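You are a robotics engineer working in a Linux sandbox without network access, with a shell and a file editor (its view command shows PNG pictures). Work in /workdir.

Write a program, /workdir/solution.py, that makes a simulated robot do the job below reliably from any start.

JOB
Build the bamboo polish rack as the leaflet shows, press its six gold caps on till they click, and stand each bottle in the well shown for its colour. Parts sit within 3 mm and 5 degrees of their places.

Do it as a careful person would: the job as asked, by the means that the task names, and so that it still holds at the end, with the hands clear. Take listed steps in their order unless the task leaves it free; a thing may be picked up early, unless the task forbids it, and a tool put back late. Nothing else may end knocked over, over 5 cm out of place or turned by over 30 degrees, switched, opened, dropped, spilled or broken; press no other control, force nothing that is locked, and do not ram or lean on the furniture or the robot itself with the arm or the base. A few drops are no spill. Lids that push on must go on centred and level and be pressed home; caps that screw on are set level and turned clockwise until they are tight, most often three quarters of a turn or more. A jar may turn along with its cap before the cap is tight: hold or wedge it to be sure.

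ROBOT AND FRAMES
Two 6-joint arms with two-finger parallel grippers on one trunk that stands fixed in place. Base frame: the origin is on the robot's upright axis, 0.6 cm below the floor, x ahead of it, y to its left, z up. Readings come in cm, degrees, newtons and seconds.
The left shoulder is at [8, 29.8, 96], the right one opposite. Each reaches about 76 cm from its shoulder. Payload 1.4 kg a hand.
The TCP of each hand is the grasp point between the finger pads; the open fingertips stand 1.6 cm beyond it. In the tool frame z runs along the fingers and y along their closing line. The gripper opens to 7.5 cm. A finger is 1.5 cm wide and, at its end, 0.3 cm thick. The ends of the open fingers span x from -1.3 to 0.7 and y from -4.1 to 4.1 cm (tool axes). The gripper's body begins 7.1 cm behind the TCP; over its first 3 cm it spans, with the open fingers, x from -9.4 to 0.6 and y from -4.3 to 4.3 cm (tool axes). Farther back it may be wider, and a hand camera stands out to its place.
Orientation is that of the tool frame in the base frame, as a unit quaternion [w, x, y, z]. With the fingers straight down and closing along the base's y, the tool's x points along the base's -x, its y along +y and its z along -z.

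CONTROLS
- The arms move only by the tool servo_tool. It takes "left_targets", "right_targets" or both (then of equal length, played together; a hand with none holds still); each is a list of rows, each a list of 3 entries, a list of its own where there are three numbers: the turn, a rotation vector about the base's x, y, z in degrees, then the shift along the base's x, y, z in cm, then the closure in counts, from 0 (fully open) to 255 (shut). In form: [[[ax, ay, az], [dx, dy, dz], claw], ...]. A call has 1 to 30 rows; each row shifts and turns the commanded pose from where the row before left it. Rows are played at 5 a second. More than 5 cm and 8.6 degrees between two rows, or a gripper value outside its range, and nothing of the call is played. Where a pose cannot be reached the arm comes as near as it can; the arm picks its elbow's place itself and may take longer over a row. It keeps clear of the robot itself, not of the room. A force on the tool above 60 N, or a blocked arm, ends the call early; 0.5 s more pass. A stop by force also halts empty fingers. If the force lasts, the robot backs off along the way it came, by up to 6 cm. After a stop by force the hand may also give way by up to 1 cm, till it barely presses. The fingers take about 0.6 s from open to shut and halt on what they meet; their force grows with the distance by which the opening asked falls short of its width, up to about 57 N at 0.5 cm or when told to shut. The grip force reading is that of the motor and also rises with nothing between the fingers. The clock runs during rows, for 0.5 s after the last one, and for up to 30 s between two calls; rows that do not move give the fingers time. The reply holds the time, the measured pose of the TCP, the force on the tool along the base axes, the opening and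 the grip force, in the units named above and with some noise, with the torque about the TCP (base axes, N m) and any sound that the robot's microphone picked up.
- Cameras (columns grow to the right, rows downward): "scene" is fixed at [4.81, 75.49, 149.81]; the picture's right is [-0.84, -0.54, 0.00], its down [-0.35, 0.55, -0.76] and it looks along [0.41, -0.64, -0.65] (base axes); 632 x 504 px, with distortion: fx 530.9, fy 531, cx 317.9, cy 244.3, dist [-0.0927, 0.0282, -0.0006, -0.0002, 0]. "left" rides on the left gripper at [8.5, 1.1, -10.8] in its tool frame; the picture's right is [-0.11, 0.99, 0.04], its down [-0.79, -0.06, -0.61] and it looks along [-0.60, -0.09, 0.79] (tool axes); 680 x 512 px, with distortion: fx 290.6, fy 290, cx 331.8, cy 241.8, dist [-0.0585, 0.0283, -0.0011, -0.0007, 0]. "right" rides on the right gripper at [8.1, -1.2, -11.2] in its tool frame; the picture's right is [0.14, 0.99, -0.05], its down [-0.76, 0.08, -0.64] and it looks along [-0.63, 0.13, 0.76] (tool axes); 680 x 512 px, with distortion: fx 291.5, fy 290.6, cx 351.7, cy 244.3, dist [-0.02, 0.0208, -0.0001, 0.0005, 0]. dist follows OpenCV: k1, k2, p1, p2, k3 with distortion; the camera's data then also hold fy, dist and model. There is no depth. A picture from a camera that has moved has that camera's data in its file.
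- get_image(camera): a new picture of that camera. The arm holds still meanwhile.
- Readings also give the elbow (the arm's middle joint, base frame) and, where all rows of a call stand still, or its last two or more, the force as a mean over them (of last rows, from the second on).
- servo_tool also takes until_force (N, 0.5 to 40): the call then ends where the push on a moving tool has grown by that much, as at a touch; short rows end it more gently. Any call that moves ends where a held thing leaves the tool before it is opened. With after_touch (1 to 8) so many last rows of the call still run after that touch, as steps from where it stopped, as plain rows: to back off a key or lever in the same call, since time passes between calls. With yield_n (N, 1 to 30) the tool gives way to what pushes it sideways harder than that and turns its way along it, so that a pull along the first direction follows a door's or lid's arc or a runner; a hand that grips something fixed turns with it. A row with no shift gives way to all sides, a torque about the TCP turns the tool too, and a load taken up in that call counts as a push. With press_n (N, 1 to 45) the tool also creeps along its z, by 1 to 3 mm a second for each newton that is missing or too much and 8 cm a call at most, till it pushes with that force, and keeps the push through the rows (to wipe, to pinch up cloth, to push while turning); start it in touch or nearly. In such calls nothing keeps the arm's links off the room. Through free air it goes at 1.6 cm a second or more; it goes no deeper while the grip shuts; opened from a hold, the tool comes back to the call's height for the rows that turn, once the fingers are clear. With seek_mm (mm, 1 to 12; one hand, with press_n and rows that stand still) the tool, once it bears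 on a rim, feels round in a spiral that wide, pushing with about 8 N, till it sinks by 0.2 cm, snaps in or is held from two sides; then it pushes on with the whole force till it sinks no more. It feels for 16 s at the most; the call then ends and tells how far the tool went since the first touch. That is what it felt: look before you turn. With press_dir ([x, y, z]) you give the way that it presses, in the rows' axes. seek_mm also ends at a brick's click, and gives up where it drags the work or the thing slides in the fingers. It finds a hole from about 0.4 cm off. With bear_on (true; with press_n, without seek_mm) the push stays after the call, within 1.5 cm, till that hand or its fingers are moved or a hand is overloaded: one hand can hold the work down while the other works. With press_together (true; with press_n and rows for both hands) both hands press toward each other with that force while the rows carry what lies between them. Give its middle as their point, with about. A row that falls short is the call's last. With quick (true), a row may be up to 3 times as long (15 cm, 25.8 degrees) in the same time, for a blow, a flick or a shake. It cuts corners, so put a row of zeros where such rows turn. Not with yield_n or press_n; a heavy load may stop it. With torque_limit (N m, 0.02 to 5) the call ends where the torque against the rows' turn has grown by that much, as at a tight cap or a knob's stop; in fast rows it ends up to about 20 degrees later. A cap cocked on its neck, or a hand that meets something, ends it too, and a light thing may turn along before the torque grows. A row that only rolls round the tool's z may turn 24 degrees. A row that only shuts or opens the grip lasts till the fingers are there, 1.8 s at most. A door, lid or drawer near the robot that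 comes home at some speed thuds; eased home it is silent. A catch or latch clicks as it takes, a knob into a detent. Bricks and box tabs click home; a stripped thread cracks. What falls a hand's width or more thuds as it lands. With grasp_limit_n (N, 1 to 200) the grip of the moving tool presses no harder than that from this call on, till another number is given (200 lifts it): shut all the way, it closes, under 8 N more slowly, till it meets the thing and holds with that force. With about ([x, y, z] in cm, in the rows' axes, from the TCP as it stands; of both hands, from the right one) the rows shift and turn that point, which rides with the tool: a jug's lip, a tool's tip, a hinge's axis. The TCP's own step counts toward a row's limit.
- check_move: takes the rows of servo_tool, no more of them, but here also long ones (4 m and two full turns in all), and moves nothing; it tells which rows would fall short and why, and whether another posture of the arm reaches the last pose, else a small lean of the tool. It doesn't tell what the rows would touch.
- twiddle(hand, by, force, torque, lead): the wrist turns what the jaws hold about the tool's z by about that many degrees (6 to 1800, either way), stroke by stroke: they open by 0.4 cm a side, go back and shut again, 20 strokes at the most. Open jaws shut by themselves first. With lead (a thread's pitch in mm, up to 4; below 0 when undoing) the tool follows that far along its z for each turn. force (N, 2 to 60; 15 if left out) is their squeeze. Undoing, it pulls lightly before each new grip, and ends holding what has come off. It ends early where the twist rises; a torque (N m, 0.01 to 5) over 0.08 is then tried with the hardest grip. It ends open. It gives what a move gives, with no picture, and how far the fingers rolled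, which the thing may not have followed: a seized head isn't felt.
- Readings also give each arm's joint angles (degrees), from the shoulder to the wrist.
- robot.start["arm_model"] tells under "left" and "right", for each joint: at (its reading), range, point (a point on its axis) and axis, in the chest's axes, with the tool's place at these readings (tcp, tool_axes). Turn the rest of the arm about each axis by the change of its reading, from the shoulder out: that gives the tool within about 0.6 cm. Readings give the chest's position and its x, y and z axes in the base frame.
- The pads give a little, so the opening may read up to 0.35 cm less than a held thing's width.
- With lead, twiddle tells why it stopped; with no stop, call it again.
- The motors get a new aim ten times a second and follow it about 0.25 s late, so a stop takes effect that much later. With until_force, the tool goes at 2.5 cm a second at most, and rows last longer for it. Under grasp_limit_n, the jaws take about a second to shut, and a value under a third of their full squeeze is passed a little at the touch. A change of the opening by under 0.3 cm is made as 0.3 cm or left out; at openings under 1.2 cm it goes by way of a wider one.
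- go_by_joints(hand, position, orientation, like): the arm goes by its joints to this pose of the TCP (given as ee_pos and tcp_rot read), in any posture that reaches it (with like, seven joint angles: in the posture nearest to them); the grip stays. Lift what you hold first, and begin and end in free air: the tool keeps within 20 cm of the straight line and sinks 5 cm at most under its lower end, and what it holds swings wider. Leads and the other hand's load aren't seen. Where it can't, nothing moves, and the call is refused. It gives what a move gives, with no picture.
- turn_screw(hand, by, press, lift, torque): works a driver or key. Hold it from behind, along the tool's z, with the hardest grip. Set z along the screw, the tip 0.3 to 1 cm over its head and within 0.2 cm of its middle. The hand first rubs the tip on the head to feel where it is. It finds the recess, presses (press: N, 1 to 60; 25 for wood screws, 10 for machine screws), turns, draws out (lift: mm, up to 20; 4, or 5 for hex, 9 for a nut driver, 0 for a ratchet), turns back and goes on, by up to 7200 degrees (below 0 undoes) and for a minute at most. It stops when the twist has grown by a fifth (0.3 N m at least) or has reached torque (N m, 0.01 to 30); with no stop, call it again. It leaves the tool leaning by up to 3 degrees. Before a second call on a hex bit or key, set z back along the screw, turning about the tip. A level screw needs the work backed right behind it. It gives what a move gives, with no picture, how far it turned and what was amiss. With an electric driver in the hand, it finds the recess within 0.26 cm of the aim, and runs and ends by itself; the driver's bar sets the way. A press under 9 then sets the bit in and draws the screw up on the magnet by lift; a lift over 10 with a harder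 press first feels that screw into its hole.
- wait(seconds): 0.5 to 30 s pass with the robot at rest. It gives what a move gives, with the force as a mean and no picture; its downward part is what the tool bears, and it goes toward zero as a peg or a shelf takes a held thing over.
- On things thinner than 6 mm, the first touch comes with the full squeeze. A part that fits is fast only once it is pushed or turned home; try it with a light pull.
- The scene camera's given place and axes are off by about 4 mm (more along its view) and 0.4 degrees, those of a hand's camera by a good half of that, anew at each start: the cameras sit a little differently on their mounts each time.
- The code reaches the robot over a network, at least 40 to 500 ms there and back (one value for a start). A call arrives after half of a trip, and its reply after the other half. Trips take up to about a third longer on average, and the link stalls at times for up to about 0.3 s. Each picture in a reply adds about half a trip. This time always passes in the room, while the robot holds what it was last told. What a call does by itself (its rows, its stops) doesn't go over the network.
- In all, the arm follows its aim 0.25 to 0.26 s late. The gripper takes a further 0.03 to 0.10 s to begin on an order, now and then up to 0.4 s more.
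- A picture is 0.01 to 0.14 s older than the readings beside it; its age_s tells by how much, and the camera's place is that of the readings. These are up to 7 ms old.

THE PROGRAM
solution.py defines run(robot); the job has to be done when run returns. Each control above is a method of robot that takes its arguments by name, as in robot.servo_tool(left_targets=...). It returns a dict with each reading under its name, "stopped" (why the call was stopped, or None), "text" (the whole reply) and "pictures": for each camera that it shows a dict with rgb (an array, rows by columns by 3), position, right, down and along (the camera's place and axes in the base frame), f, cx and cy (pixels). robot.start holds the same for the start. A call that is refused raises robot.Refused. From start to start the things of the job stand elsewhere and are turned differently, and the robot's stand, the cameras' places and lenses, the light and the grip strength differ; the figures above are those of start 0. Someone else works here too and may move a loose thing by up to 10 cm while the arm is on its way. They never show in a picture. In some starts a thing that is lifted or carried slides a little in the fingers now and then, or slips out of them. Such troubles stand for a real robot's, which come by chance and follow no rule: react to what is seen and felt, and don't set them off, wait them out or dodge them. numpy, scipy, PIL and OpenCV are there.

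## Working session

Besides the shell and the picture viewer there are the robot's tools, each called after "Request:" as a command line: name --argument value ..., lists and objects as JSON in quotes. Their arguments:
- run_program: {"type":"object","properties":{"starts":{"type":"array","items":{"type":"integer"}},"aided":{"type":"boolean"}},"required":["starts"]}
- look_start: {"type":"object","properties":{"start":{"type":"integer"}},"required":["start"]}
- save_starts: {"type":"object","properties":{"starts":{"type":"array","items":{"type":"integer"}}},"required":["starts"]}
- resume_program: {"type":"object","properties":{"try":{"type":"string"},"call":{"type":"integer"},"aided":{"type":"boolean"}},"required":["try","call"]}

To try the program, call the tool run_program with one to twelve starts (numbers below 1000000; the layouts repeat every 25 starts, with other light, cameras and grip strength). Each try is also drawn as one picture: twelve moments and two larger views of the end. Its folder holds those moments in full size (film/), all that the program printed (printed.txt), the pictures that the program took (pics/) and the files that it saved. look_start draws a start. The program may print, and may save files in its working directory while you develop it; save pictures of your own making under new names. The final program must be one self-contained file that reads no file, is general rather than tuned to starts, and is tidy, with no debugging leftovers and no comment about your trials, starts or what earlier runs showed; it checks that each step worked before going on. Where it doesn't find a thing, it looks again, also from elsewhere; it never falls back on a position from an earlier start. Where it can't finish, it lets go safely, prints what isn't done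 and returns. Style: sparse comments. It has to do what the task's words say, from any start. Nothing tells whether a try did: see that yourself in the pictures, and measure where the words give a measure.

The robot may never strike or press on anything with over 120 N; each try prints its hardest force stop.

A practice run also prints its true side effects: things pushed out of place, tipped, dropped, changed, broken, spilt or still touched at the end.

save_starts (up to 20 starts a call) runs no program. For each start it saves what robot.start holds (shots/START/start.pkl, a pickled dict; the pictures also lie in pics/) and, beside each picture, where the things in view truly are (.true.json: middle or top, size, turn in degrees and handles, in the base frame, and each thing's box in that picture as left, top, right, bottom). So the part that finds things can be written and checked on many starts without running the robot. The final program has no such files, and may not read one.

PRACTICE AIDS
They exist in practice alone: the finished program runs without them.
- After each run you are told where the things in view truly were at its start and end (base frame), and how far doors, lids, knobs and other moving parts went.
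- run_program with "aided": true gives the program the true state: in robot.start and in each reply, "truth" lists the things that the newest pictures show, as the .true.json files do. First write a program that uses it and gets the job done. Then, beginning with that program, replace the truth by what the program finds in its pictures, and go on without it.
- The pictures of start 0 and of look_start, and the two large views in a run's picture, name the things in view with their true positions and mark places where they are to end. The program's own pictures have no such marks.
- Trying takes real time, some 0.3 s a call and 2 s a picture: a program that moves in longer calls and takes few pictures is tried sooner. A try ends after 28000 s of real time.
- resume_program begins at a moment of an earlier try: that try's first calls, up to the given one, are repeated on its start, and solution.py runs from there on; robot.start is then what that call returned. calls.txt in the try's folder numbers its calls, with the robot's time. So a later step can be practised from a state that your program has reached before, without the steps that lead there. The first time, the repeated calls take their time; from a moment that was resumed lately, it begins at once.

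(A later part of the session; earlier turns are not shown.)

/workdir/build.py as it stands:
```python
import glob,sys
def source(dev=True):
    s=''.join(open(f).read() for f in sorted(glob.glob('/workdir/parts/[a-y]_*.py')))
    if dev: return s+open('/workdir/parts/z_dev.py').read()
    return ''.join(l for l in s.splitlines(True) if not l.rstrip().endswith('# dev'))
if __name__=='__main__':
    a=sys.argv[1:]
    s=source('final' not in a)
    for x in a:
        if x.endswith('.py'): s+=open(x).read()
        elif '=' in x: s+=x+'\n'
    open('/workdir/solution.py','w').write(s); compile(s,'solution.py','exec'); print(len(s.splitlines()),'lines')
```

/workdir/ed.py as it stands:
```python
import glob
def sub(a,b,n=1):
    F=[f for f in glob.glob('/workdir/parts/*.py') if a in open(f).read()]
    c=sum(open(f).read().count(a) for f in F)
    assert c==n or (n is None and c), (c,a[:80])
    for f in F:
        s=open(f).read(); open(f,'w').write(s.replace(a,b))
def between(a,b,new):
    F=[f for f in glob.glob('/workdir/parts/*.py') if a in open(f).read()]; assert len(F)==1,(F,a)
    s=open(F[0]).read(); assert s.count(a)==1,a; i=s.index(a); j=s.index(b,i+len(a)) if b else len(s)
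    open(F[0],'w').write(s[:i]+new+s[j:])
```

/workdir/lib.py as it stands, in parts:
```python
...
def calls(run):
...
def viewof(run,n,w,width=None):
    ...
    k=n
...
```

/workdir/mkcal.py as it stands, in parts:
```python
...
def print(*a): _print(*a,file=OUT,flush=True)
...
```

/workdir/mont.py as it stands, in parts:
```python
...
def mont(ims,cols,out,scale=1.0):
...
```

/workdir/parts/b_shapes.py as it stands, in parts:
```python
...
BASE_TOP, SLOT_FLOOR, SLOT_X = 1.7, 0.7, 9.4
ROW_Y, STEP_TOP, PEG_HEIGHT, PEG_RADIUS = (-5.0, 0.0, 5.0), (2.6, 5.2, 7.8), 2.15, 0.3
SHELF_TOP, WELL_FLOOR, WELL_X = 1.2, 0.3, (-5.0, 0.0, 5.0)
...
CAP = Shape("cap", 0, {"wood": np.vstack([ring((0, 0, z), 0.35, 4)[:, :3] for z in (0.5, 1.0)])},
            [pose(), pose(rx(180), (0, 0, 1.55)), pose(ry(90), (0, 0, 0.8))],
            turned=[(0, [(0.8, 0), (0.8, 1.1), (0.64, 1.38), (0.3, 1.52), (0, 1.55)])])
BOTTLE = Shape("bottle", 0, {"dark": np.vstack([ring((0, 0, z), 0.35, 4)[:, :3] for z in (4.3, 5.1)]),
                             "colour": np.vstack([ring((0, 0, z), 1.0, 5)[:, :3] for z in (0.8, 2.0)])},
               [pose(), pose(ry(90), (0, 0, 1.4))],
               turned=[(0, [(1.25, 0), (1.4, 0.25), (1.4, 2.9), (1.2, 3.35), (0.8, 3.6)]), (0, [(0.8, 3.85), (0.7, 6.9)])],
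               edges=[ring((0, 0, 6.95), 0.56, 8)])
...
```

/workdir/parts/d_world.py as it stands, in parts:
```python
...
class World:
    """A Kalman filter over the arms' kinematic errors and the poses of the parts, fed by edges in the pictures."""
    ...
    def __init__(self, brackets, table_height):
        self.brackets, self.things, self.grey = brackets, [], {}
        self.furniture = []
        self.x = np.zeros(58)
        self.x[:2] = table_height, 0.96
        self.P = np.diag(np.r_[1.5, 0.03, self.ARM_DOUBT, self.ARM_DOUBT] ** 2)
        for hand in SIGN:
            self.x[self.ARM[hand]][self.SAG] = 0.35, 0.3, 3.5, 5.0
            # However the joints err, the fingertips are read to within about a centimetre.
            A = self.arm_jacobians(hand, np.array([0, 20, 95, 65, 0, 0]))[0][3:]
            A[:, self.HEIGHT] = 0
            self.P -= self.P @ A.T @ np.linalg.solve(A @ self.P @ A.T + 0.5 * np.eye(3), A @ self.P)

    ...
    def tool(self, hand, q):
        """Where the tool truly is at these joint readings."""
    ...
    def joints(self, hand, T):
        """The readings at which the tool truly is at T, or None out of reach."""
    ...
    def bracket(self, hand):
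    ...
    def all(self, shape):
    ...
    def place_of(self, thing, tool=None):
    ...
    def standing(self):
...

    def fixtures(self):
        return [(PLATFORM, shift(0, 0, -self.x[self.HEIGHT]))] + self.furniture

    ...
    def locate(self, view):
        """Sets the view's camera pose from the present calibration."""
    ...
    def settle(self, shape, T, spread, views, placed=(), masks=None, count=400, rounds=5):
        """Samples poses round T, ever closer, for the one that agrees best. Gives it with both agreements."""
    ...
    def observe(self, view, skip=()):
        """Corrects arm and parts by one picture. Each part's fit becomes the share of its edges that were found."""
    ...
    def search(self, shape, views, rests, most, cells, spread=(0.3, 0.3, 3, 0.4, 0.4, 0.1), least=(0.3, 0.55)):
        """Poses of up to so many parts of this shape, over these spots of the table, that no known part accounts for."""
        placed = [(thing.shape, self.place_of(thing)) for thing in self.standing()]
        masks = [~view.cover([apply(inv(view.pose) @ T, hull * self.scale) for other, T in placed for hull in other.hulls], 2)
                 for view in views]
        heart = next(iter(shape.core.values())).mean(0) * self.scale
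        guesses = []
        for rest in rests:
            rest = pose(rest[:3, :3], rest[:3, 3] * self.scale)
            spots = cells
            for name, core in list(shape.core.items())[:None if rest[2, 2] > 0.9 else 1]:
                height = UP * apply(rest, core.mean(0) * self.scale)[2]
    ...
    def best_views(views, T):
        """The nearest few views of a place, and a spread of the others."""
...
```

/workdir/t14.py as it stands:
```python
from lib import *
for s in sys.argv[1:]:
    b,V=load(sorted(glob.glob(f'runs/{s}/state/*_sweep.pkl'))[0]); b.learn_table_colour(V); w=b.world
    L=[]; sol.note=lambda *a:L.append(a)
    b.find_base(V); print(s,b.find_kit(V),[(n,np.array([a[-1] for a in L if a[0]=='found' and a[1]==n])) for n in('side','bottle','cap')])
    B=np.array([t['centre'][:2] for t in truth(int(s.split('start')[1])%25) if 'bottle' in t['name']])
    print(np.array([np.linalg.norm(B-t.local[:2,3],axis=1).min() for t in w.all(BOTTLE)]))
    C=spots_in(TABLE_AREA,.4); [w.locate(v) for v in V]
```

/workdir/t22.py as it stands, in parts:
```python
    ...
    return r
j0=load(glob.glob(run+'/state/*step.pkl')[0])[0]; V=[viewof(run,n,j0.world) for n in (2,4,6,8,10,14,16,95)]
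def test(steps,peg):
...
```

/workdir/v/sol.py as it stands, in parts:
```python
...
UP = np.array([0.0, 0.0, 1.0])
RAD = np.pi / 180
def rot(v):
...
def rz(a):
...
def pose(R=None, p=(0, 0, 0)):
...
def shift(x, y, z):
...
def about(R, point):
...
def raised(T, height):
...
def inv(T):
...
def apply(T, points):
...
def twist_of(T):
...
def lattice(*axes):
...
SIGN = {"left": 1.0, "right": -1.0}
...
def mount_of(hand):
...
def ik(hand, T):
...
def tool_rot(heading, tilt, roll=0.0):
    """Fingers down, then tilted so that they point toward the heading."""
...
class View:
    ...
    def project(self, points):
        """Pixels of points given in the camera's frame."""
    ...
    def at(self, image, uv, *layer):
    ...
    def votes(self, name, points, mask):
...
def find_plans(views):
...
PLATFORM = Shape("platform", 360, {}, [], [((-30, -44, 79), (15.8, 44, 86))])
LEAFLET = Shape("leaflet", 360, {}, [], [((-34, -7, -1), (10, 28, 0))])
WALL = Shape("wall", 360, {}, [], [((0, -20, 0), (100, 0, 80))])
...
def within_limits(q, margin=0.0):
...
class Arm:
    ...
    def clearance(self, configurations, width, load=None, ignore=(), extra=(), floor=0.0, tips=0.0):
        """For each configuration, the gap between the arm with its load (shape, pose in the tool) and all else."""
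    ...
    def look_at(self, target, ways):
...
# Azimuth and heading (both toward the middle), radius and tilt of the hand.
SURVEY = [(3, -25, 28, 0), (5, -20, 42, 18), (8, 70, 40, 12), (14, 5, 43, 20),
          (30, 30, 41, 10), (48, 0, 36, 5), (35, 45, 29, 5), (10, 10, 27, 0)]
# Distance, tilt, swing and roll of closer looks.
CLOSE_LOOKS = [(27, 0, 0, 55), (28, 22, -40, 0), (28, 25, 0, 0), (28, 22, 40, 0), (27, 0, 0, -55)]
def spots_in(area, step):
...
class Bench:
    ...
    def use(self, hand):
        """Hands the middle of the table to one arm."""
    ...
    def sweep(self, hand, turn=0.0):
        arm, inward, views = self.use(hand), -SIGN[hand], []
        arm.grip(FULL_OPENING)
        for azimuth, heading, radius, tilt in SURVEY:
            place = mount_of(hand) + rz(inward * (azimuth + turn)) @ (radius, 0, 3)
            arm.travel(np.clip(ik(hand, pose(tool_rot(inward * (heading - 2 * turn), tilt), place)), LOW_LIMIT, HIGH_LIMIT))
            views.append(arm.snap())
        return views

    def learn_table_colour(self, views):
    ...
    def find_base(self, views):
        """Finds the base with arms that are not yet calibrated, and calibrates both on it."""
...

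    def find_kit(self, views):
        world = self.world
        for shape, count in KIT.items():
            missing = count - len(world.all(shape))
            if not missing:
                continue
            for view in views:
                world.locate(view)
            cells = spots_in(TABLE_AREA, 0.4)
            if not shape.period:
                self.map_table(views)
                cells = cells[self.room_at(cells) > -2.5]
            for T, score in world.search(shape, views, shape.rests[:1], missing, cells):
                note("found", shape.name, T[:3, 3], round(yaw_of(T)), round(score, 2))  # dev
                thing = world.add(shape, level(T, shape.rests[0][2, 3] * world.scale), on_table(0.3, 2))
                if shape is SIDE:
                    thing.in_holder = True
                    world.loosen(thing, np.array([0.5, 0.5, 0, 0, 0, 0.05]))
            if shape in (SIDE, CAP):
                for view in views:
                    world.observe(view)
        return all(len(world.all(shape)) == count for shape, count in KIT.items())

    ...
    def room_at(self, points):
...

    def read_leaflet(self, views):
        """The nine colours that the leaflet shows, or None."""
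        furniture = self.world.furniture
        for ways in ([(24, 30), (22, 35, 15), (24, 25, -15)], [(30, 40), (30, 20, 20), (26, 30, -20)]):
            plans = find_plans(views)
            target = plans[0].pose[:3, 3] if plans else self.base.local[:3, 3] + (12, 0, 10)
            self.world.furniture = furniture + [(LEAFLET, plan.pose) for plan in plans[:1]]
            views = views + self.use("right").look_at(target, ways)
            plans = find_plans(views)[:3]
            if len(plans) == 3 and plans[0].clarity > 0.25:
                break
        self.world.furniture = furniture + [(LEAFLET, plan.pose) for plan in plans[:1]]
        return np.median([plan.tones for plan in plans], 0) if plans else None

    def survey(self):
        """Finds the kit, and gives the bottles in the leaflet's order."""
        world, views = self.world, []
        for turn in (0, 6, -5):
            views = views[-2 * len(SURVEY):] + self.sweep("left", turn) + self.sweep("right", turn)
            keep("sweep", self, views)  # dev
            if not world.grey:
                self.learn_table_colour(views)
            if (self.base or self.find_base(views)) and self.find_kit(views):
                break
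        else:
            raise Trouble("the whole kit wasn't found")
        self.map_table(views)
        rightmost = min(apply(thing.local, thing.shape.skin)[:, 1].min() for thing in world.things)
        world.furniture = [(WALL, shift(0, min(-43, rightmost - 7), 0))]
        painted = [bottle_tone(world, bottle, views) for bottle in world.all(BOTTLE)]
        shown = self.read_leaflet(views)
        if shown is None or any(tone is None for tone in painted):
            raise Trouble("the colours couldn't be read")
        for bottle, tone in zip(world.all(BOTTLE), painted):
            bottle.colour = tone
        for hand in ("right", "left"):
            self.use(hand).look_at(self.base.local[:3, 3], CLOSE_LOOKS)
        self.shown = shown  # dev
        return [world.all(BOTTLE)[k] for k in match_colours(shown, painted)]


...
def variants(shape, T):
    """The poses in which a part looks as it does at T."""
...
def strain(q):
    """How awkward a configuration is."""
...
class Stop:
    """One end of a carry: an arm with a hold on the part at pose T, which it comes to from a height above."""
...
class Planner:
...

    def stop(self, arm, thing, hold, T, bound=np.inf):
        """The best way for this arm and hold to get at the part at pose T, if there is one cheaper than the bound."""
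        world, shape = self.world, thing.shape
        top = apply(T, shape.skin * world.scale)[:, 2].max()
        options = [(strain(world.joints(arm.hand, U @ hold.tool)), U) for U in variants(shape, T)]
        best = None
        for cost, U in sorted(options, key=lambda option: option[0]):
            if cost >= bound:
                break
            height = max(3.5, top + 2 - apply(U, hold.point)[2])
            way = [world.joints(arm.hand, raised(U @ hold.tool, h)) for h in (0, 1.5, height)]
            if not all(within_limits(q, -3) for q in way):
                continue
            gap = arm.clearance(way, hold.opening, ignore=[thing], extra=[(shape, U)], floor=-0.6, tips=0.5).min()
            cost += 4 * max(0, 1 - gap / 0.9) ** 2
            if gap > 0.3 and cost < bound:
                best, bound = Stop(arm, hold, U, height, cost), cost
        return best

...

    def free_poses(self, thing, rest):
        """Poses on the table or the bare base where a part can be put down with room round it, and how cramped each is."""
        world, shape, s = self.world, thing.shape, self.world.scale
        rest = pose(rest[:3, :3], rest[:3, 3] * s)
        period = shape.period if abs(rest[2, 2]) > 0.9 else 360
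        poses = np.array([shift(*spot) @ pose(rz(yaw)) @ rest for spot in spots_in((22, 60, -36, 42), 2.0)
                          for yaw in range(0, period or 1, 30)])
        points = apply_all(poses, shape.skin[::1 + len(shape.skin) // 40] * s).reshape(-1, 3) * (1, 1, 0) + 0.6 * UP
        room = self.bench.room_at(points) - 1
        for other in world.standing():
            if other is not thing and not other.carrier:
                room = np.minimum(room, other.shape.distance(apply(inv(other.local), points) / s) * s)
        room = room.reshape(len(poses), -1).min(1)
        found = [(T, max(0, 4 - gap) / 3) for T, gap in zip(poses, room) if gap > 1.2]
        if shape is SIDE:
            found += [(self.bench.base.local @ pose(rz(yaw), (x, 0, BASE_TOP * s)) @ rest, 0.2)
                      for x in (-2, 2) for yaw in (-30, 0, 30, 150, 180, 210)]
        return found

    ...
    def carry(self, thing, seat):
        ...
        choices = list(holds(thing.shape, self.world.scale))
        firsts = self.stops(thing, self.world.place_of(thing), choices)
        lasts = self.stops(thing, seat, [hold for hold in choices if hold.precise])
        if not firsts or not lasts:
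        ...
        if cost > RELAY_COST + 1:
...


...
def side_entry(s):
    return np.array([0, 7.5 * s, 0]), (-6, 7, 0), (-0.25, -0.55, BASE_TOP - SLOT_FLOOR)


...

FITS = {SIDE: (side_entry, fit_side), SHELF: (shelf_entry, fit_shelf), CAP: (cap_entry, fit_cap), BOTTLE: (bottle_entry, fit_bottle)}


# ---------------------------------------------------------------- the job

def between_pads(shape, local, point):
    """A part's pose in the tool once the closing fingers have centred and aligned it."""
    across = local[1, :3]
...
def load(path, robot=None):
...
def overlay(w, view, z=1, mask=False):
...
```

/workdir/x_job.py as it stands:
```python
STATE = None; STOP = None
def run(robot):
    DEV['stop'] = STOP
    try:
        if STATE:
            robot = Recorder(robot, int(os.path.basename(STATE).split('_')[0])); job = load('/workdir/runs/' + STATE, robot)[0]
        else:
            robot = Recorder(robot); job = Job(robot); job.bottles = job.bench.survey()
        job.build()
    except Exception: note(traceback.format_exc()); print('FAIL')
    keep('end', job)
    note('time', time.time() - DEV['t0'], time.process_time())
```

```bash
cd /workdir && sed -i 's/for n in (2,4,6,8,10,14,16,95)\]/for n in [c[0] for c in calls(run) if c[1]=="get_image" and c[0]<18]+[95]]/' t22.py && python3 t22.py; cat > t23.py <<'E'
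from lib import *
b,V=load(sorted(glob.glob(f'runs/015_start10/state/*_sweep.pkl'))[0]); b.learn_table_colour(V); w=b.world
sol.note=lambda *a:0
b.find_base(V); print(b.find_kit(V)); T=shift(67.75,-34.16,0)
[w.locate(v) for v in V]
print(b.room_at(T[None,:3,3]),[v.votes('wood',apply(T,CAP.core['wood']),v.clear).sum() for v in V])
print(w.settle(CAP,T,np.diag([.3,.3,3,.4,.4,.1])**2,w.best_views(V,T)))
print(w.search(CAP,V,CAP.rests[:1],1,spots_in((60,75,-40,-25),.4)))
E
python3 t23.py
```

```text
(2.6, 5.2, 7.8) 2.05 0.2542 [np.float64(0.64), np.float64(0.61)]
(2.7, 5.3, 7.9) 2.05 0.2485 [np.float64(0.54), np.float64(0.52)]
(2.8, 5.4, 8.0) 2.05 0.2531 [np.float64(0.45), np.float64(0.43)]
(3.0, 5.6, 8.2) 2.05 0.282 [np.float64(0.26), np.float64(0.24)]
(2.9, 5.4, 7.9) 2.05 0.297 [np.float64(0.49), np.float64(0.47)]
(2.6, 5.3, 8.0) 2.05 0.2688 [np.float64(0.52), np.float64(0.51)]
(2.7, 5.3, 7.9) 1.9 0.2145 [np.float64(0.58), np.float64(0.56)]
(2.7, 5.3, 7.9) 1.95 0.2178 [np.float64(0.57), np.float64(0.55)]
(2.7, 5.3, 7.9) 2.0 0.2267 [np.float64(0.56), np.float64(0.54)]
(2.7, 5.3, 7.9) 2.1 0.2829 [np.float64(0.56), np.float64(0.54)]
(2.7, 5.3, 7.9) 2.15 0.315 [np.float64(0.56), np.float64(0.54)]
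False
[7.67] [np.int64(0), np.int64(0), np.int64(0), np.int64(-8), np.int64(0), np.int64(8), np.int64(2), np.int64(-8), np.int64(8), np.int64(8), np.int64(8), np.int64(8), np.int64(8), np.int64(0), np.int64(8), np.int64(0)]
(array([[  0.99,  -0.1 ,  -0.  ,  67.7 ],
       [  0.1 ,   0.99,   0.  , -34.18],
       [  0.  ,  -0.  ,   1.  ,  -0.04],
       [  0.  ,   0.  ,   0.  ,   1.  ]]), np.float64(0.4225352112676057), np.float64(0.5317109144542772))
[]
```

```bash
cd /workdir && python3 - <<'E'
from ed import *
sub("(2.6, 5.2, 7.8), 2.15, 0.3","(2.8, 5.4, 8.0), 1.95, 0.3")
sub("""        placed = [(thing.shape, self.place_of(thing)) for thing in self.standing()]
        masks =""","""        placed = [(thing.shape, self.place_of(thing)) for thing in self.standing()] + self.furniture * (shape is CAP)
        masks =""")
sub("""    def fixtures(self):
        return [(PLATFORM, shift(0, 0, -self.x[self.HEIGHT]))] + self.furniture""","""    def fixtures(self):
        return [(PLATFORM, shift(0, 0, -self.x[self.HEIGHT])), (WALL, shift(0, self.right_limit, 0))] + self.furniture""")
sub("        self.furniture = []\n","        self.furniture, self.right_limit = [], -50.0\n")
sub("        world.furniture = [(WALL, shift(0, min(-43, rightmost - 7), 0))]\n","        world.right_limit = min(-43, rightmost - 7)\n")
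between("    def read_leaflet(self","    def survey(",'''    def find_leaflet(self, views):
        plans = find_plans(views)[:3]
        self.world.furniture = [(LEAFLET, plan.pose) for plan in plans[:1]]
        return plans

    def read_leaflet(self, views):
        """The nine colours that the leaflet shows, or None."""
        plans = self.find_leaflet(views)
        for ways in ([(24, 30), (22, 35, 15), (24, 25, -15)], [(30, 40), (30, 20, 20), (26, 30, -20)]):
            target = plans[0].pose[:3, 3] if plans else self.base.local[:3, 3] + (12, 0, 10)
            views = views + self.use("right").look_at(target, ways)
            plans = self.find_leaflet(views)
            if len(plans) == 3 and plans[0].clarity > 0.25:
                break
        return np.median([plan.tones for plan in plans], 0) if plans else None

''')
sub("""    def find_kit(self, views):
        world = self.world
""","""    def find_kit(self, views):
        world = self.world
        self.find_leaflet(views)
""")
between("    def stop(self, arm","    def free_poses(",'''    def stop(self, arm, thing, hold, T, entry=None):
        """The best way for this arm and hold to get at the part at pose T. The entry is the motion from T to where fitting starts."""
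        world, shape, best, bound = self.world, thing.shape, None, np.inf
        top = apply(T, shape.skin * world.scale)[:, 2].max()
        options = [(strain(world.joints(arm.hand, U @ hold.tool)), U) for U in variants(shape, T)]
        for cost, U in sorted(options, key=lambda option: option[0]):
            if cost >= bound:
                break
            height = max(3.5, top + 2 - apply(U, hold.point)[2])
            moves = [shift(0, 0, h) for h in (0, 1.5, height)] + ([] if entry is None else [entry, raised(entry, 3.5)])
            way = [world.joints(arm.hand, move @ U @ hold.tool) for move in moves]
            if not all(within_limits(q, 0 if entry is None else 2) for q in way):
                continue
            gap = arm.clearance(way[:3], hold.opening, ignore=[thing], extra=[(shape, U)], floor=-0.6, tips=0.5).min()
            cost = max([cost] + [strain(q) for q in way[3:4]]) + 4 * max(0, 1 - gap / 0.9) ** 2
            if gap > 0.3 and cost < bound:
                best, bound = Stop(arm, hold, U, height, cost), cost
        return best

    def stops(self, thing, T, choices, entry=None):
        stops = [self.stop(arm, thing, hold, T, entry) for arm in self.bench.arms.values() for hold in choices]
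        return sorted(filter(None, stops), key=lambda stop: stop.cost + stop.hold.cost)

''')
sub("[hold for hold in choices if hold.precise])","[hold for hold in choices if hold.precise], entry_motion(thing.shape, seat, self.world.scale))")
sub("BOTTLE: (bottle_entry, fit_bottle)}\n",'''BOTTLE: (bottle_entry, fit_bottle)}


def entry_motion(shape, seat, s):
    pivot, turn, offset = FITS[shape][0](s)
    return seat @ shift(*offset) @ about(rot(turn), pivot) @ inv(seat)
''')
sub("(-0.25, -0.55, BASE_TOP - SLOT_FLOOR)","(-0.25, -0.55, (BASE_TOP - SLOT_FLOOR) * s)")
E
python3 t14.py 015_start10 013_start0 013_start18| cut -c1-250;  python3 build.py x_job.py STOP=6
```

```text
015_start10 False [('side', array([1.34, 1.29])), ('bottle', array([1.36, 1.32, 1.3 , 1.27, 1.27, 1.12, 1.1 ])), ('cap', array([1.19, 1.17, 1.15, 1.11, 1.09]))]
[0.4  0.43 0.32 0.32 0.27 0.27 0.33]
013_start0 True [('side', array([1.27, 1.26])), ('bottle', array([1.35, 1.33, 1.28, 1.27, 1.24, 1.23, 1.21, 1.13, 1.08])), ('cap', array([1.27, 1.24, 1.24, 1.23, 1.21, 1.21]))]
[0.64 0.71 0.43 0.59 0.47 0.71 0.44 0.38 0.64]
013_start18 True [('side', array([1.28, 1.17])), ('bottle', array([1.35, 1.34, 1.33, 1.31, 1.31, 1.29, 1.28, 1.27, 1.22])), ('cap', array([1.26, 1.25, 1.21, 1.19, 1.19, 1.17]))]
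[0.34 0.21 0.22 0.22 0.18 0.15 0.25 0.11 0.28]
1784 lines
```

Request:
run_program --starts '[10]' --aided true

```text
start 10: the program ran to its end; ended at 105 s after 68 calls; force stops 0; side effects: none; picture: runs/016_start10/film.png
truly, at the start (base frame, cm): rack base middle [39.8, -3.5, 75.0], turned -100.0 degrees; stepped side middle [44.3, 24.0, 79.4], turned 169.0 degrees; stepped side middle [49.1, 23.1, 79.4], turned 169.0 degrees; bamboo shelf middle [24.2, -31.9, 74.8], turned -90.0 degrees; gel polish bottle middle [29.6, 34.2, 77.5], turned -10.0 degrees; gel polish bottle middle [21.5, 30.4, 77.5], turned 23.0 degrees; gel polish bottle middle [29.3, 39.3, 77.5], turned -132.0 degrees; bamboo shelf middle [31.3, -31.5, 74.8], turned -86.0 degrees; gel polish bottle middle [43.3, 38.1, 77.5], turned -38.0 degrees; gel polish bottle middle [36.5, 39.9, 77.5], turned -50.0 degrees; gel polish bottle middle [24.9, 11.6, 77.5], turned 15.0 degrees; bamboo shelf middle [39.1, -32.5, 74.8], turned -78.0 degrees; gel polish bottle middle [21.3, 19.5, 77.5], turned 19.0 degrees; gel polish bottle middle [24.0, 24.6, 77.5], turned 85.0 degrees; gel polish bottle middle [32.2, 15.4, 77.5], turned -63.0 degrees; locking cap middle [51.5, -21.4, 74.9], turned 32.0 degrees
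truly, at the end (base frame, cm): rack base middle [39.8, -3.5, 75.0], turned -100.0 degrees; stepped side middle [44.3, 24.0, 79.4], turned 169.0 degrees; stepped side middle [49.1, 23.1, 79.4], turned 169.0 degrees; bamboo shelf middle [24.2, -31.9, 74.8], turned -90.0 degrees; gel polish bottle middle [29.6, 34.2, 77.5], turned -10.0 degrees; gel polish bottle middle [21.5, 30.4, 77.5], turned 23.0 degrees; gel polish bottle middle [29.3, 39.3, 77.5], turned -132.0 degrees; bamboo shelf middle [31.3, -31.5, 74.8], turned -86.0 degrees; gel polish bottle middle [43.3, 38.1, 77.5], turned -38.0 degrees; gel polish bottle middle [36.5, 39.9, 77.5], turned -50.0 degrees; gel polish bottle middle [24.9, 11.6, 77.5], turned 15.0 degrees; bamboo shelf middle [39.1, -32.5, 74.8], turned -78.0 degrees; gel polish bottle middle [21.3, 19.5, 77.5], turned 19.0 degrees; gel polish bottle middle [24.0, 24.6, 77.5], turned 85.0 degrees; gel polish bottle middle [32.2, 15.4, 77.5], turned -63.0 degrees; locking cap middle [51.5, -21.4, 74.9], turned 32.0 degrees
FAIL
```

```bash
cd /workdir && grep -v found runs/016_start10/out.txt | cut -c1-200 | tail -8; cat > t23.py <<'E'
from lib import *
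b,V=load(sorted(glob.glob(f'runs/016_start10/state/*_sweep.pkl'))[0]); b.learn_table_colour(V); w=b.world
sol.note=lambda *a:0
b.find_base(V); print(b.find_kit(V),w.furniture)
[w.locate(v) for v in V]; I=[]
for sh,T in ((CAP,shift(67.75,-34.16,0)),(BOTTLE,shift(21.5,30.6,0)),(BOTTLE,shift(21.3,19.7,0)),(BOTTLE,shift(24,24.8,0))):
    print(sh.name,min(np.linalg.norm(t.local[:3,3]-T[:3,3]) for t in w.all(sh)),b.room_at(T[None,:3,3]),[np.array([v.votes(n,apply(T,c),v.clear).sum() for v in V]) for n,c in sh.core.items()])
    print(w.settle(sh,T,np.diag([.3,.3,3,.4,.4,.1])**2,w.best_views(V,T))[1:])
mont([cv2.resize(overlay(w,v),None,fx=.5,fy=.5,interpolation=3) for v in V],4,'v/m.png')
E
python3 t23.py
```

```text
    self.cache[key] = make()
                      ~~~~^^
  File "solution.py", line 387, in make
    red, yellow, light = cv2.split(self.tones() - self.grey.astype(np.float32))
                                                  ^^^^^^^^^^^^^^^^
AttributeError: 'NoneType' object has no attribute 'astype'

[68] time 83.48 9.56
False [(<sol.Shape object at 0x7fafc834a470>, array([[ -0.01,   0.49,  -0.87,  58.91],
       [ -1.  ,   0.  ,   0.02, -14.31],
       [  0.01,   0.87,   0.49,   3.8 ],
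       [  0.  ,   0.  ,   0.  ,   1.  ]]))]
cap 0.30433179703400065 [7.31] [array([ 0,  0, -8, -8,  0,  4, -2, -8,  4,  6,  8,  4,  8,  0,  8,  0])]
(np.float64(0.4225352112676057), np.float64(0.49778761061946897))
bottle 6.447729022414264 [-0.62] [array([0, 0, 0, 0, 0, 0, 0, 0, 0, 0, 0, 0, 0, 0, 8, 0]), array([ 2,  0,  0,  0,  0,  0,  0,  0,  0,  0,  1,  0, -2,  0, 10,  0])]
(np.float64(0.6818181818181818), np.float64(0.6896929824561403))
bottle 0.20772604590612548 [5.8] [array([0, 0, 8, 0, 0, 0, 0, 0, 0, 0, 8, 0, 0, 6, 8, 0]), array([ 0,  0, 10,  0,  0,  0,  0,  6,  0,  0,  8,  0,  9,  8, 10,  0])]
(np.float64(0.8833333333333333), np.float64(0.8291492329149233))
bottle 0.26475726097223495 [5.07] [array([0, 0, 8, 0, 0, 0, 0, 0, 0, 0, 3, 0, 8, 0, 8, 0]), array([ 6,  0,  8,  0,  0,  0,  0, 10,  0,  0,  9,  0, 10,  9, 10,  0])]
(np.float64(0.9060402684563759), np.float64(0.8267346938775509))
```

View /workdir/v/m.png

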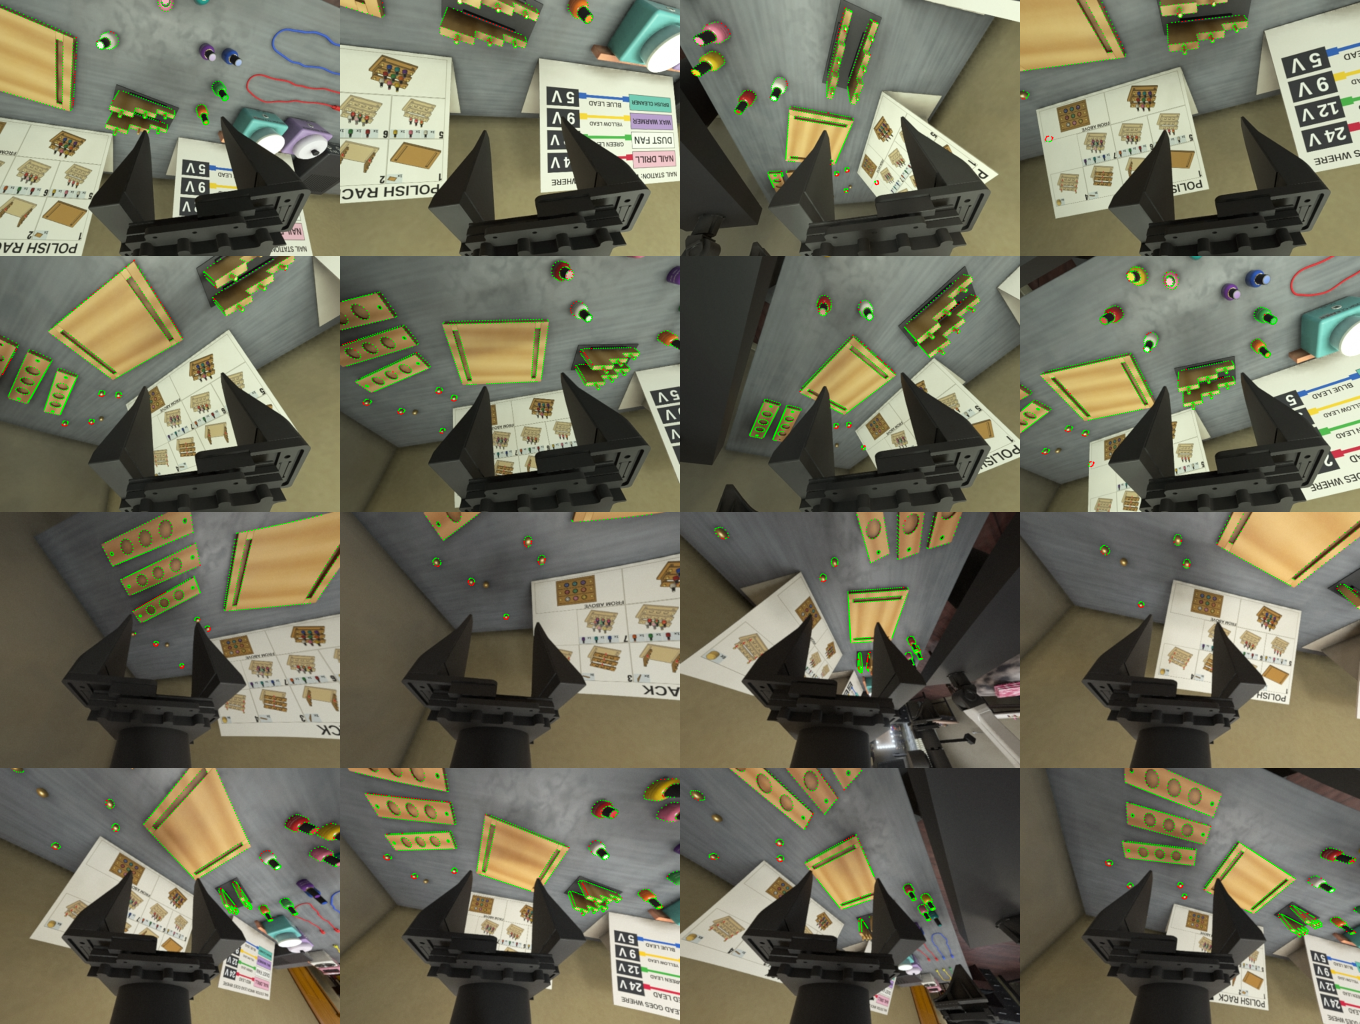

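```bash
cd /workdir && cat > t24.py <<'E'
from lib import *
b,V=load(sorted(glob.glob(f'runs/016_start10/state/*_sweep.pkl'))[0]); w=b.world
w.x[2:]=0
Z={'left':lattice(np.arange(19,58,2),np.arange(-8,57,2),[0]),'right':np.vstack([lattice(np.arange(22,79,2),np.arange(-52,-18,2),[0]),lattice(np.arange(22,68,2),np.arange(-18,8,2),[0])])}
def cover(hand,p,cells):
    az,h,r,t=p; inward=-SIGN[hand]; q=ik(hand,pose(tool_rot(inward*h,t),mount_of(hand)+rz(inward*az)@(r,0,3)))
    if not within_limits(q) or q[3]>79.5: return None
    v=[v for v in V if v.hand==hand][0]; v.q=q; w.locate(v); eye=v.pose[:3,3]; ok=np.ones(len(cells),bool)
    if eye[0]<12: return None
    for z in ((0,7) if cells is Z['left'] else (0,1.5)):
        P=apply(inv(v.pose),cells+UP*z); ok&=v.at(v.clear,v.project(P))&(P[:,2]>3)
    d=cells+UP*4-eye; D=np.linalg.norm(d,axis=1)
    if cells is Z['left']: ok=ok*np.where(-d[:,2]/D<np.cos(29*RAD),1,.3)
    return ok*np.clip((58-D)/25,0,1)
for hand in SIGN:
    cells=Z[hand]; other='right' if hand=='left' else 'left'
    keep_=[(30,30,41,10),(48,0,36,5),(35,45,29,5)]+([(14,5,43,20),(8,70,40,12)] if hand=='left' else [(14,5,43,20)])
    S=sum(c for c in [cover(hand,p,cells) for p in keep_]+[cover(other,p,cells) for p in keep_[:3]] if c is not None)
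    C={p:cover(hand,p,cells) for p in itertools.product(range(-30 if hand=='left' else 0,61,10),range(-75,91,15),(17,21,26,32,38,43),(-10,0,10,20)) if hand=='left' and (p[0]>=0 or p[2]<33) or hand=='right' and p[0]+.15*p[1]>=-2}
    C={p:c for p,c in C.items() if c is not None}
    for k in range(6):
        p=max(C,key=lambda p:-np.exp(-(S+C[p])/1.2).sum()); S=S+C[p]; print(hand,p,np.percentile(S,[0,5,25,50]))
E
python3 t24.py
```

```text
left (-30, 15, 21, 20) [0.   0.22 0.84 1.4 ]
left (0, -30, 21, 20) [0.   0.58 1.3  1.91]
left (-30, 45, 32, 20) [0.59 1.   1.7  2.32]
left (0, 0, 17, 10) [0.64 1.33 2.07 2.74]
left (-20, 30, 26, 20) [0.64 1.54 2.45 3.11]
left (10, 0, 17, 10) [0.64 1.79 2.76 3.45]
right (0, 0, 26, 0) [0.   0.17 0.81 1.71]
right (10, -60, 38, 20) [0.   0.38 1.26 2.2 ]
right (10, -45, 38, 10) [0.   0.51 1.63 2.66]
right (0, 45, 38, 10) [0.   0.8  1.86 3.21]
right (10, -75, 32, 10) [0.21 0.99 2.19 3.51]
right (0, 0, 43, 20) [0.37 1.3  2.46 3.68]
```

```bash
cd /workdir && python3 - <<'E'
from ed import *
between("SURVEY = [","# Distance, tilt",'''SURVEY = {"left": [(0, 0, 17, 10), (0, -30, 21, 20), (-30, 15, 21, 20), (-28, 45, 32, 20), (8, 70, 40, 12),
                   (14, 5, 43, 20), (30, 30, 41, 10), (48, 0, 36, 5), (35, 45, 29, 5), (10, 10, 24, 0)],
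          "right": [(0, 0, 26, 0), (10, -45, 38, 10), (3, -10, 43, 20), (3, 45, 38, 10),
                    (14, 5, 43, 20), (30, 30, 41, 10), (48, 0, 36, 5), (35, 45, 29, 5)]}
''')
sub("radius, tilt in SURVEY:","radius, tilt in SURVEY[hand]:")
sub("views[-2 * len(SURVEY):] + self.sweep","views[-18:] + self.sweep")
sub("""    def find_leaflet(self, views):
""","""    def find_leaflet(self, views):
        for view in views:
            self.world.locate(view)
""")
sub("world.search(shape, views, shape.rests[:1], missing, cells):","world.search(shape, views, shape.rests[:1], missing, cells, least=(0.3, 0.47 if shape is CAP else 0.55)):")
E
python3 t14.py 016_start10 | cut -c1-250;  python3 build.py x_job.py STOP=6
```

```text
016_start10 False [('side', array([1.31, 1.27])), ('bottle', array([1.35, 1.33, 1.28, 1.26, 1.25, 1.12])), ('cap', array([1.19, 1.17, 1.14, 1.14, 1.03, 0.97]))]
[0.05 0.12 0.16 0.12 0.16 0.09]
1788 lines
```

Request:
run_program --starts '[10]' --aided true

```text
start 10: the program ran to its end; ended at 177 s after 106 calls; force stops 0; side effects: none; picture: runs/017_start10/film.png
truly, at the start (base frame, cm): rack base middle [39.8, -3.5, 75.0], turned -100.0 degrees; stepped side middle [44.3, 24.0, 79.4], turned 169.0 degrees; stepped side middle [49.1, 23.1, 79.4], turned 169.0 degrees; bamboo shelf middle [24.2, -31.9, 74.8], turned -90.0 degrees; gel polish bottle middle [29.6, 34.2, 77.5], turned -10.0 degrees; gel polish bottle middle [21.5, 30.4, 77.5], turned 23.0 degrees; gel polish bottle middle [29.3, 39.3, 77.5], turned -132.0 degrees; bamboo shelf middle [31.3, -31.5, 74.8], turned -86.0 degrees; gel polish bottle middle [43.3, 38.1, 77.5], turned -38.0 degrees; gel polish bottle middle [36.5, 39.9, 77.5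], turned -50.0 degrees; gel polish bottle middle [24.9, 11.6, 77.5], turned 15.0 degrees; bamboo shelf middle [39.1, -32.5, 74.8], turned -78.0 degrees; gel polish bottle middle [21.3, 19.5, 77.5], turned 19.0 degrees; gel polish bottle middle [24.0, 24.6, 77.5], turned 85.0 degrees; gel polish bottle middle [32.2, 15.4, 77.5], turned -63.0 degrees; locking cap middle [51.5, -21.4, 74.9], turned 32.0 degrees
truly, at the end (base frame, cm): rack base middle [40.3, -3.6, 75.0], turned -100.0 degrees; stepped side middle [38.6, -12.3, 79.6], turned -100.0 degrees; stepped side middle [41.8, 5.2, 79.6], turned -100.0 degrees; bamboo shelf middle [24.2, -31.9, 74.8], turned -90.0 degrees; gel polish bottle middle [29.6, 34.2, 77.5], turned -10.0 degrees; gel polish bottle middle [21.5, 30.4, 77.5], turned 23.0 degrees; bamboo shelf middle [31.3, -31.5, 74.8], turned -86.0 degrees; gel polish bottle middle [43.3, 38.1, 77.5], turned -38.0 degrees; gel polish bottle middle [36.5, 39.9, 77.5], turned -50.0 degrees; gel polish bottle middle [24.9, 11.6, 77.5], turned 15.0 degrees; bamboo shelf middle [39.1, -32.5, 74.8], turned -78.0 degrees; gel polish bottle middle [21.3, 19.5, 77.5], turned 19.0 degrees; gel polish bottle middle [24.0, 24.6, 77.5], turned 85.0 degrees; gel polish bottle middle [32.2, 15.4, 77.5], turned -63.0 degrees; locking cap middle [51.5, -21.4, 74.9], turned 32.0 degrees; locking cap middle [47.5, -24.1, 74.9], turned 106.0 degrees
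FAIL
```

```bash
cd /workdir && grep -v found runs/017_start10/out.txt | cut -c1-200 | tail -120
```

```text
[5] resnap [-0.21 -0.1   0.15 -0.22 -0.03 -0.18]
[39] base [(np.float64(1.86), array([38.4 , -4.38,  0.  ])), (np.float64(1.86), array([41.16, -0.51,  0.  ]))]
[41]   fit side5:0.29
[43]   fit side4:0.32 side5:0.40
[45]   fit base0:0.26 cap15:0.19 cap20:0.38
[47]   fit shelf1:0.33 shelf2:0.39 bottle12:0.35
[64]   fit bottle12:0.33
[64] CARRY side (1,) left tilt 30 [ 0.   -0.95  3.22] 1.0 0.34 True
[67]   trim [ 0.09 -0.09  0.11]
[68]   trim [ 0.05 -0.09  0.07]
[69]   grip 1.07 1.14 55.5
[71]   fit side4:0.83
[73]   fit side4:0.64
[75]   fit side4:0.62
[76]   trim [ 0.09 -0.09  0.26]
[77]   trim [-0.   -0.15  0.24]
[78]   trim [-0.    0.02 -0.09]
[79]   at [-6.49  0.43 -0.43] [-0.02 -0.83  0.06] F [2.0, -3.8, -0.6] asked (-6, 0, 0) (0, -0.5, 0.2) (0, 0, -0.5) [0.  7.1 0. ]
[80]   at [ 0.17 -0.6   0.18] [0.19 0.14 0.21] F [2.0, -2.6, -0.9] asked (0, 0, 0) (0, 0, 0) (0, 0, -1) (0, 0, 0)
[83]   seated [-0.39 -1.46  0.19  0.12  0.2   0.16] 0.82
[83] CARRY side (-1,) left tilt 10 [0.   2.18 3.5 ] 0.53 0.15 True
[86]   trim [-0.15 -0.07 -0.3 ]
[87]   trim [ 0.03 -0.07  0.05]
[88]   grip 1.06 1.14 55.7
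[90]   fit side5:0.99
[92]   fit side5:0.86
[94]   fit side5:0.83
[95]   trim [-0.08  0.14  0.01]
[96]   trim [-0.01  0.06  0.25]
[97]   trim [ 0.   -0.    0.18]
[99]   at [-6.43  0.48  0.13] [-0.14 -0.66  0.26] F [-3.8, 2.1, -0.1] asked (-6, 0, 0) (0, -0.5, 0.2) (0, 0, -0.5) [0.  7.1 0. ]
[100]   at [ 0.57  0.08 -0.11] [0.03 0.29 0.21] F [3.0, -1.8, -0.1] asked (0, 0, 0) (0, 0, 0) (0, 0, -1) (0, 0, 0)
[103]   seated [ 1.   -0.32  0.03 -0.    0.26  0.11] 0.87
[103] CARRY shelf (0,) right tilt 0 [0.   0.   0.85] 1.48 0.07 True
[106]   fit shelf1:0.10 shelf2:0.30 shelf3:0.12 cap20:0.25
[106] Traceback (most recent call last):
  File "solution.py", line 1784, in run
    job.build()
    ~~~~~~~~~^^
  File "solution.py", line 1703, in build
    self.install(thing, place)
    ~~~~~~~~~~~~^^^^^^^^^^^^^^
  File "solution.py", line 1678, in install
    self.pick(thing, pick)
    ~~~~~~~~~^^^^^^^^^^^^^
  File "solution.py", line 1612, in pick
    raise Trouble(f"the {thing.shape.name} isn't where it was")
<run_path>.Trouble: the shelf isn't where it was

[106] time 171.22 16.44
```

```bash
cd /workdir && cat > ov.py <<'E'
import sys,cv2,glob
from mont import mont
run=glob.glob('runs/'+sys.argv[1]+'*')[0]
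N=sys.argv[2:]
mont([cv2.imread(f'{run}/ov/{int(n):03d}.jpg') for n in N],2 if len(N)<5 else 3,'v/m.png')
E
python3 ov.py 017 45 106; python3 - <<'E'
from lib import *
run='runs/017_start10'
for f in sorted(glob.glob(run+'/state/*step.pkl'))[:1]:
    w=load(f)[0].world
    for h in SIGN: print(w.x[w.ARM[h]][:22])
    print(w.x[:2])
E
```

```text
[-0.44  0.32  0.11 -3.57 -2.46  0.17  0.38  0.29  4.03  7.87  0.06 -0.6  -0.   -1.48 -0.46  0.34  0.29 -0.13  0.   -0.17  0.13 -0.27]
[ 0.05  0.21 -0.95  6.65  1.18  0.18  0.55  0.19  4.46  6.06 -0.27 -0.97  0.    2.03  0.16 -1.13  0.03  0.13  0.05  0.1   0.2   0.38]
[74.08  0.95]
```

View /workdir/v/m.png

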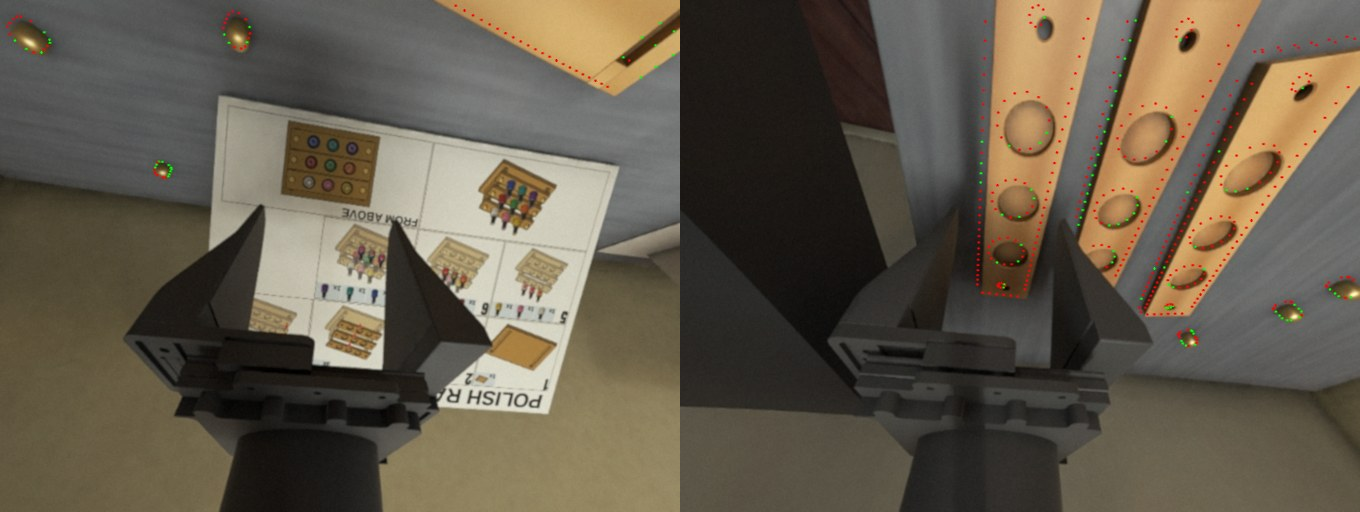

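```bash
cd /workdir && cat > t25.py <<'E'
from lib import *
from scipy.optimize import least_squares
run='runs/017_start10'; hand='right'
f=sorted(glob.glob(run+'/state/*step.pkl'))
N=[c[0] for c in calls(run) if c[1]=='get_image' and hand in c[3]['pictures']]
D0=World.ARM_DOUBT.copy(); World.ARM_DOUBT[22:]=1.0; O=[]
for n in N:
    w=load(f[0] if n<70 else f[-1])[0].world; v=viewof(run,n,w); T0=v.pose.copy(); w.observe(v)
    fit=np.array([t.fit for t in w.things if t.fit is not None and t.shape.period])
    print(n,v.q.round(0),twist_of(inv(T0)@v.pose),fit.mean().round(2)); O.append((v.q,v.pose))
x0=w.x[w.ARM[hand]].copy(); x0[22:]=0; m=np.zeros(22); m[6:10]=.35,.3,3.5,5
def res(p):
    w.x[w.ARM[hand]]=np.r_[p,np.zeros(6)]
    return np.r_[np.concatenate([twist_of(inv(w.tool(hand,q)@w.bracket(hand))@T)/(.15,.15,.15,.08,.08,.08) for q,T in O]),(p-m)/D0[:22]]
r=least_squares(res,x0[:22],loss='soft_l1'); print(r.x); print(res(r.x)[:-22].reshape(-1,6)*(.15,.15,.15,.08,.08,.08))
E
python3 t25.py
```

```text
25 [ 0.  7. 95. 78. -0.  0.] [-0.32  0.12 -0.08  0.05 -0.05  0.05] 1.0
27 [ 8. 25. 70. 79.  8. 53.] [ 0.01  0.16  0.16 -0.08  0.03 -0.01] 0.99
29 [ 3. 27. 68. 65.  4. 13.] [-0.08  0.22  0.04 -0.    0.05 -0.09] 1.0
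31 [  5.  25.  71.  77.  -6. -40.] [-0.07 -0.07  0.11 -0.08 -0.06  0.01] 0.99
33 [14. 27. 69. 64.  3.  9.] [-0.09 -0.16  0.01  0.01  0.02  0.03] 0.99
35 [30. 34. 57. 79.  0. -0.] [ 0.15 -0.08  0.14  0.03 -0.06 -0.08] 0.96
37 [45. 23. 73. 80.  3. 45.] [-0.03  0.01  0.04  0.07  0.1   0.08] 0.97
39 [36.  9. 92. 74. -1. -9.] [ 0.06  0.13 -0.15  0.04  0.14  0.12] 0.96
41 [18. 26. 97. 22. -2.  1.] [-0.02 -0.1  -0.4   0.07  0.16 -0.31] 0.97
43 [ 14.  26. 101.  13. -12. -15.] [-0.39  0.13 -0.11  0.19 -0.14  0.02] 0.88
45 [21. 33. 82. 35.  6. 17.] [ 0.07 -0.03 -0.01 -0.1  -0.02 -0.06] 1.0
47 [37. 36. 77. 61. -2. 54.] [-0.2  -0.09 -0.04 -0.09 -0.08 -0.04] 0.97
49 [ 51.  15. 110.  35.  15.  51.] [-0.03 -0.05 -0.02 -0.14 -0.07 -0.03] 0.94
51 [ 41.   3. 127.  19.  -1.   2.] [-0.    0.14 -0.1   0.06 -0.09 -0.08] 0.95
53 [ 29.  13. 113.  33. -18. -47.] [ 0.1   0.22 -0.06  0.02  0.06  0.04] 0.9
55 [ 42.  35.  78.  60.  -2. -51.] [-0.   -0.02 -0.01 -0.08 -0.01 -0.04] 1.0
106 [-22.  -6. 155.  25.  -1.  68.] [-0.3  -0.01 -0.21 -0.51 -0.44 -0.37] 0.99
[-0.17  0.3   0.31  5.53  1.23 -0.11  0.32  0.27  4.32  6.08 -0.25 -1.02 -0.    2.    0.45 -0.54 -0.04  0.17  0.13  0.03  0.08  0.45]
[[-0.34  0.03 -0.11 -0.02  0.06  0.07]
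 [ 0.07  0.11  0.16 -0.06  0.1   0.06]
 [-0.02  0.2   0.06 -0.    0.06 -0.07]
 [-0.03 -0.13  0.1  -0.07 -0.08 -0.05]
 [-0.03 -0.17  0.04  0.01  0.    0.  ]
 [ 0.22 -0.1   0.15  0.07 -0.17 -0.16]
 [ 0.05 -0.02  0.05  0.02  0.06  0.03]
 [ 0.05  0.08 -0.15  0.05  0.11  0.02]
 [ 0.04 -0.08 -0.31  0.07  0.18 -0.18]
 [-0.34  0.15  0.    0.12 -0.16  0.15]
 [ 0.16 -0.02  0.06 -0.05  0.    0.03]
 [-0.07 -0.15 -0.06 -0.05 -0.02  0.02]
 [ 0.05 -0.03  0.08 -0.03 -0.02  0.  ]
 [-0.02  0.15 -0.    0.06 -0.04  0.01]
 [ 0.08  0.2  -0.02 -0.06  0.05  0.02]
 [ 0.01 -0.05 -0.   -0.   -0.04 -0.03]
 [-0.31  0.01 -0.15 -0.   -0.14 -0.02]]
```

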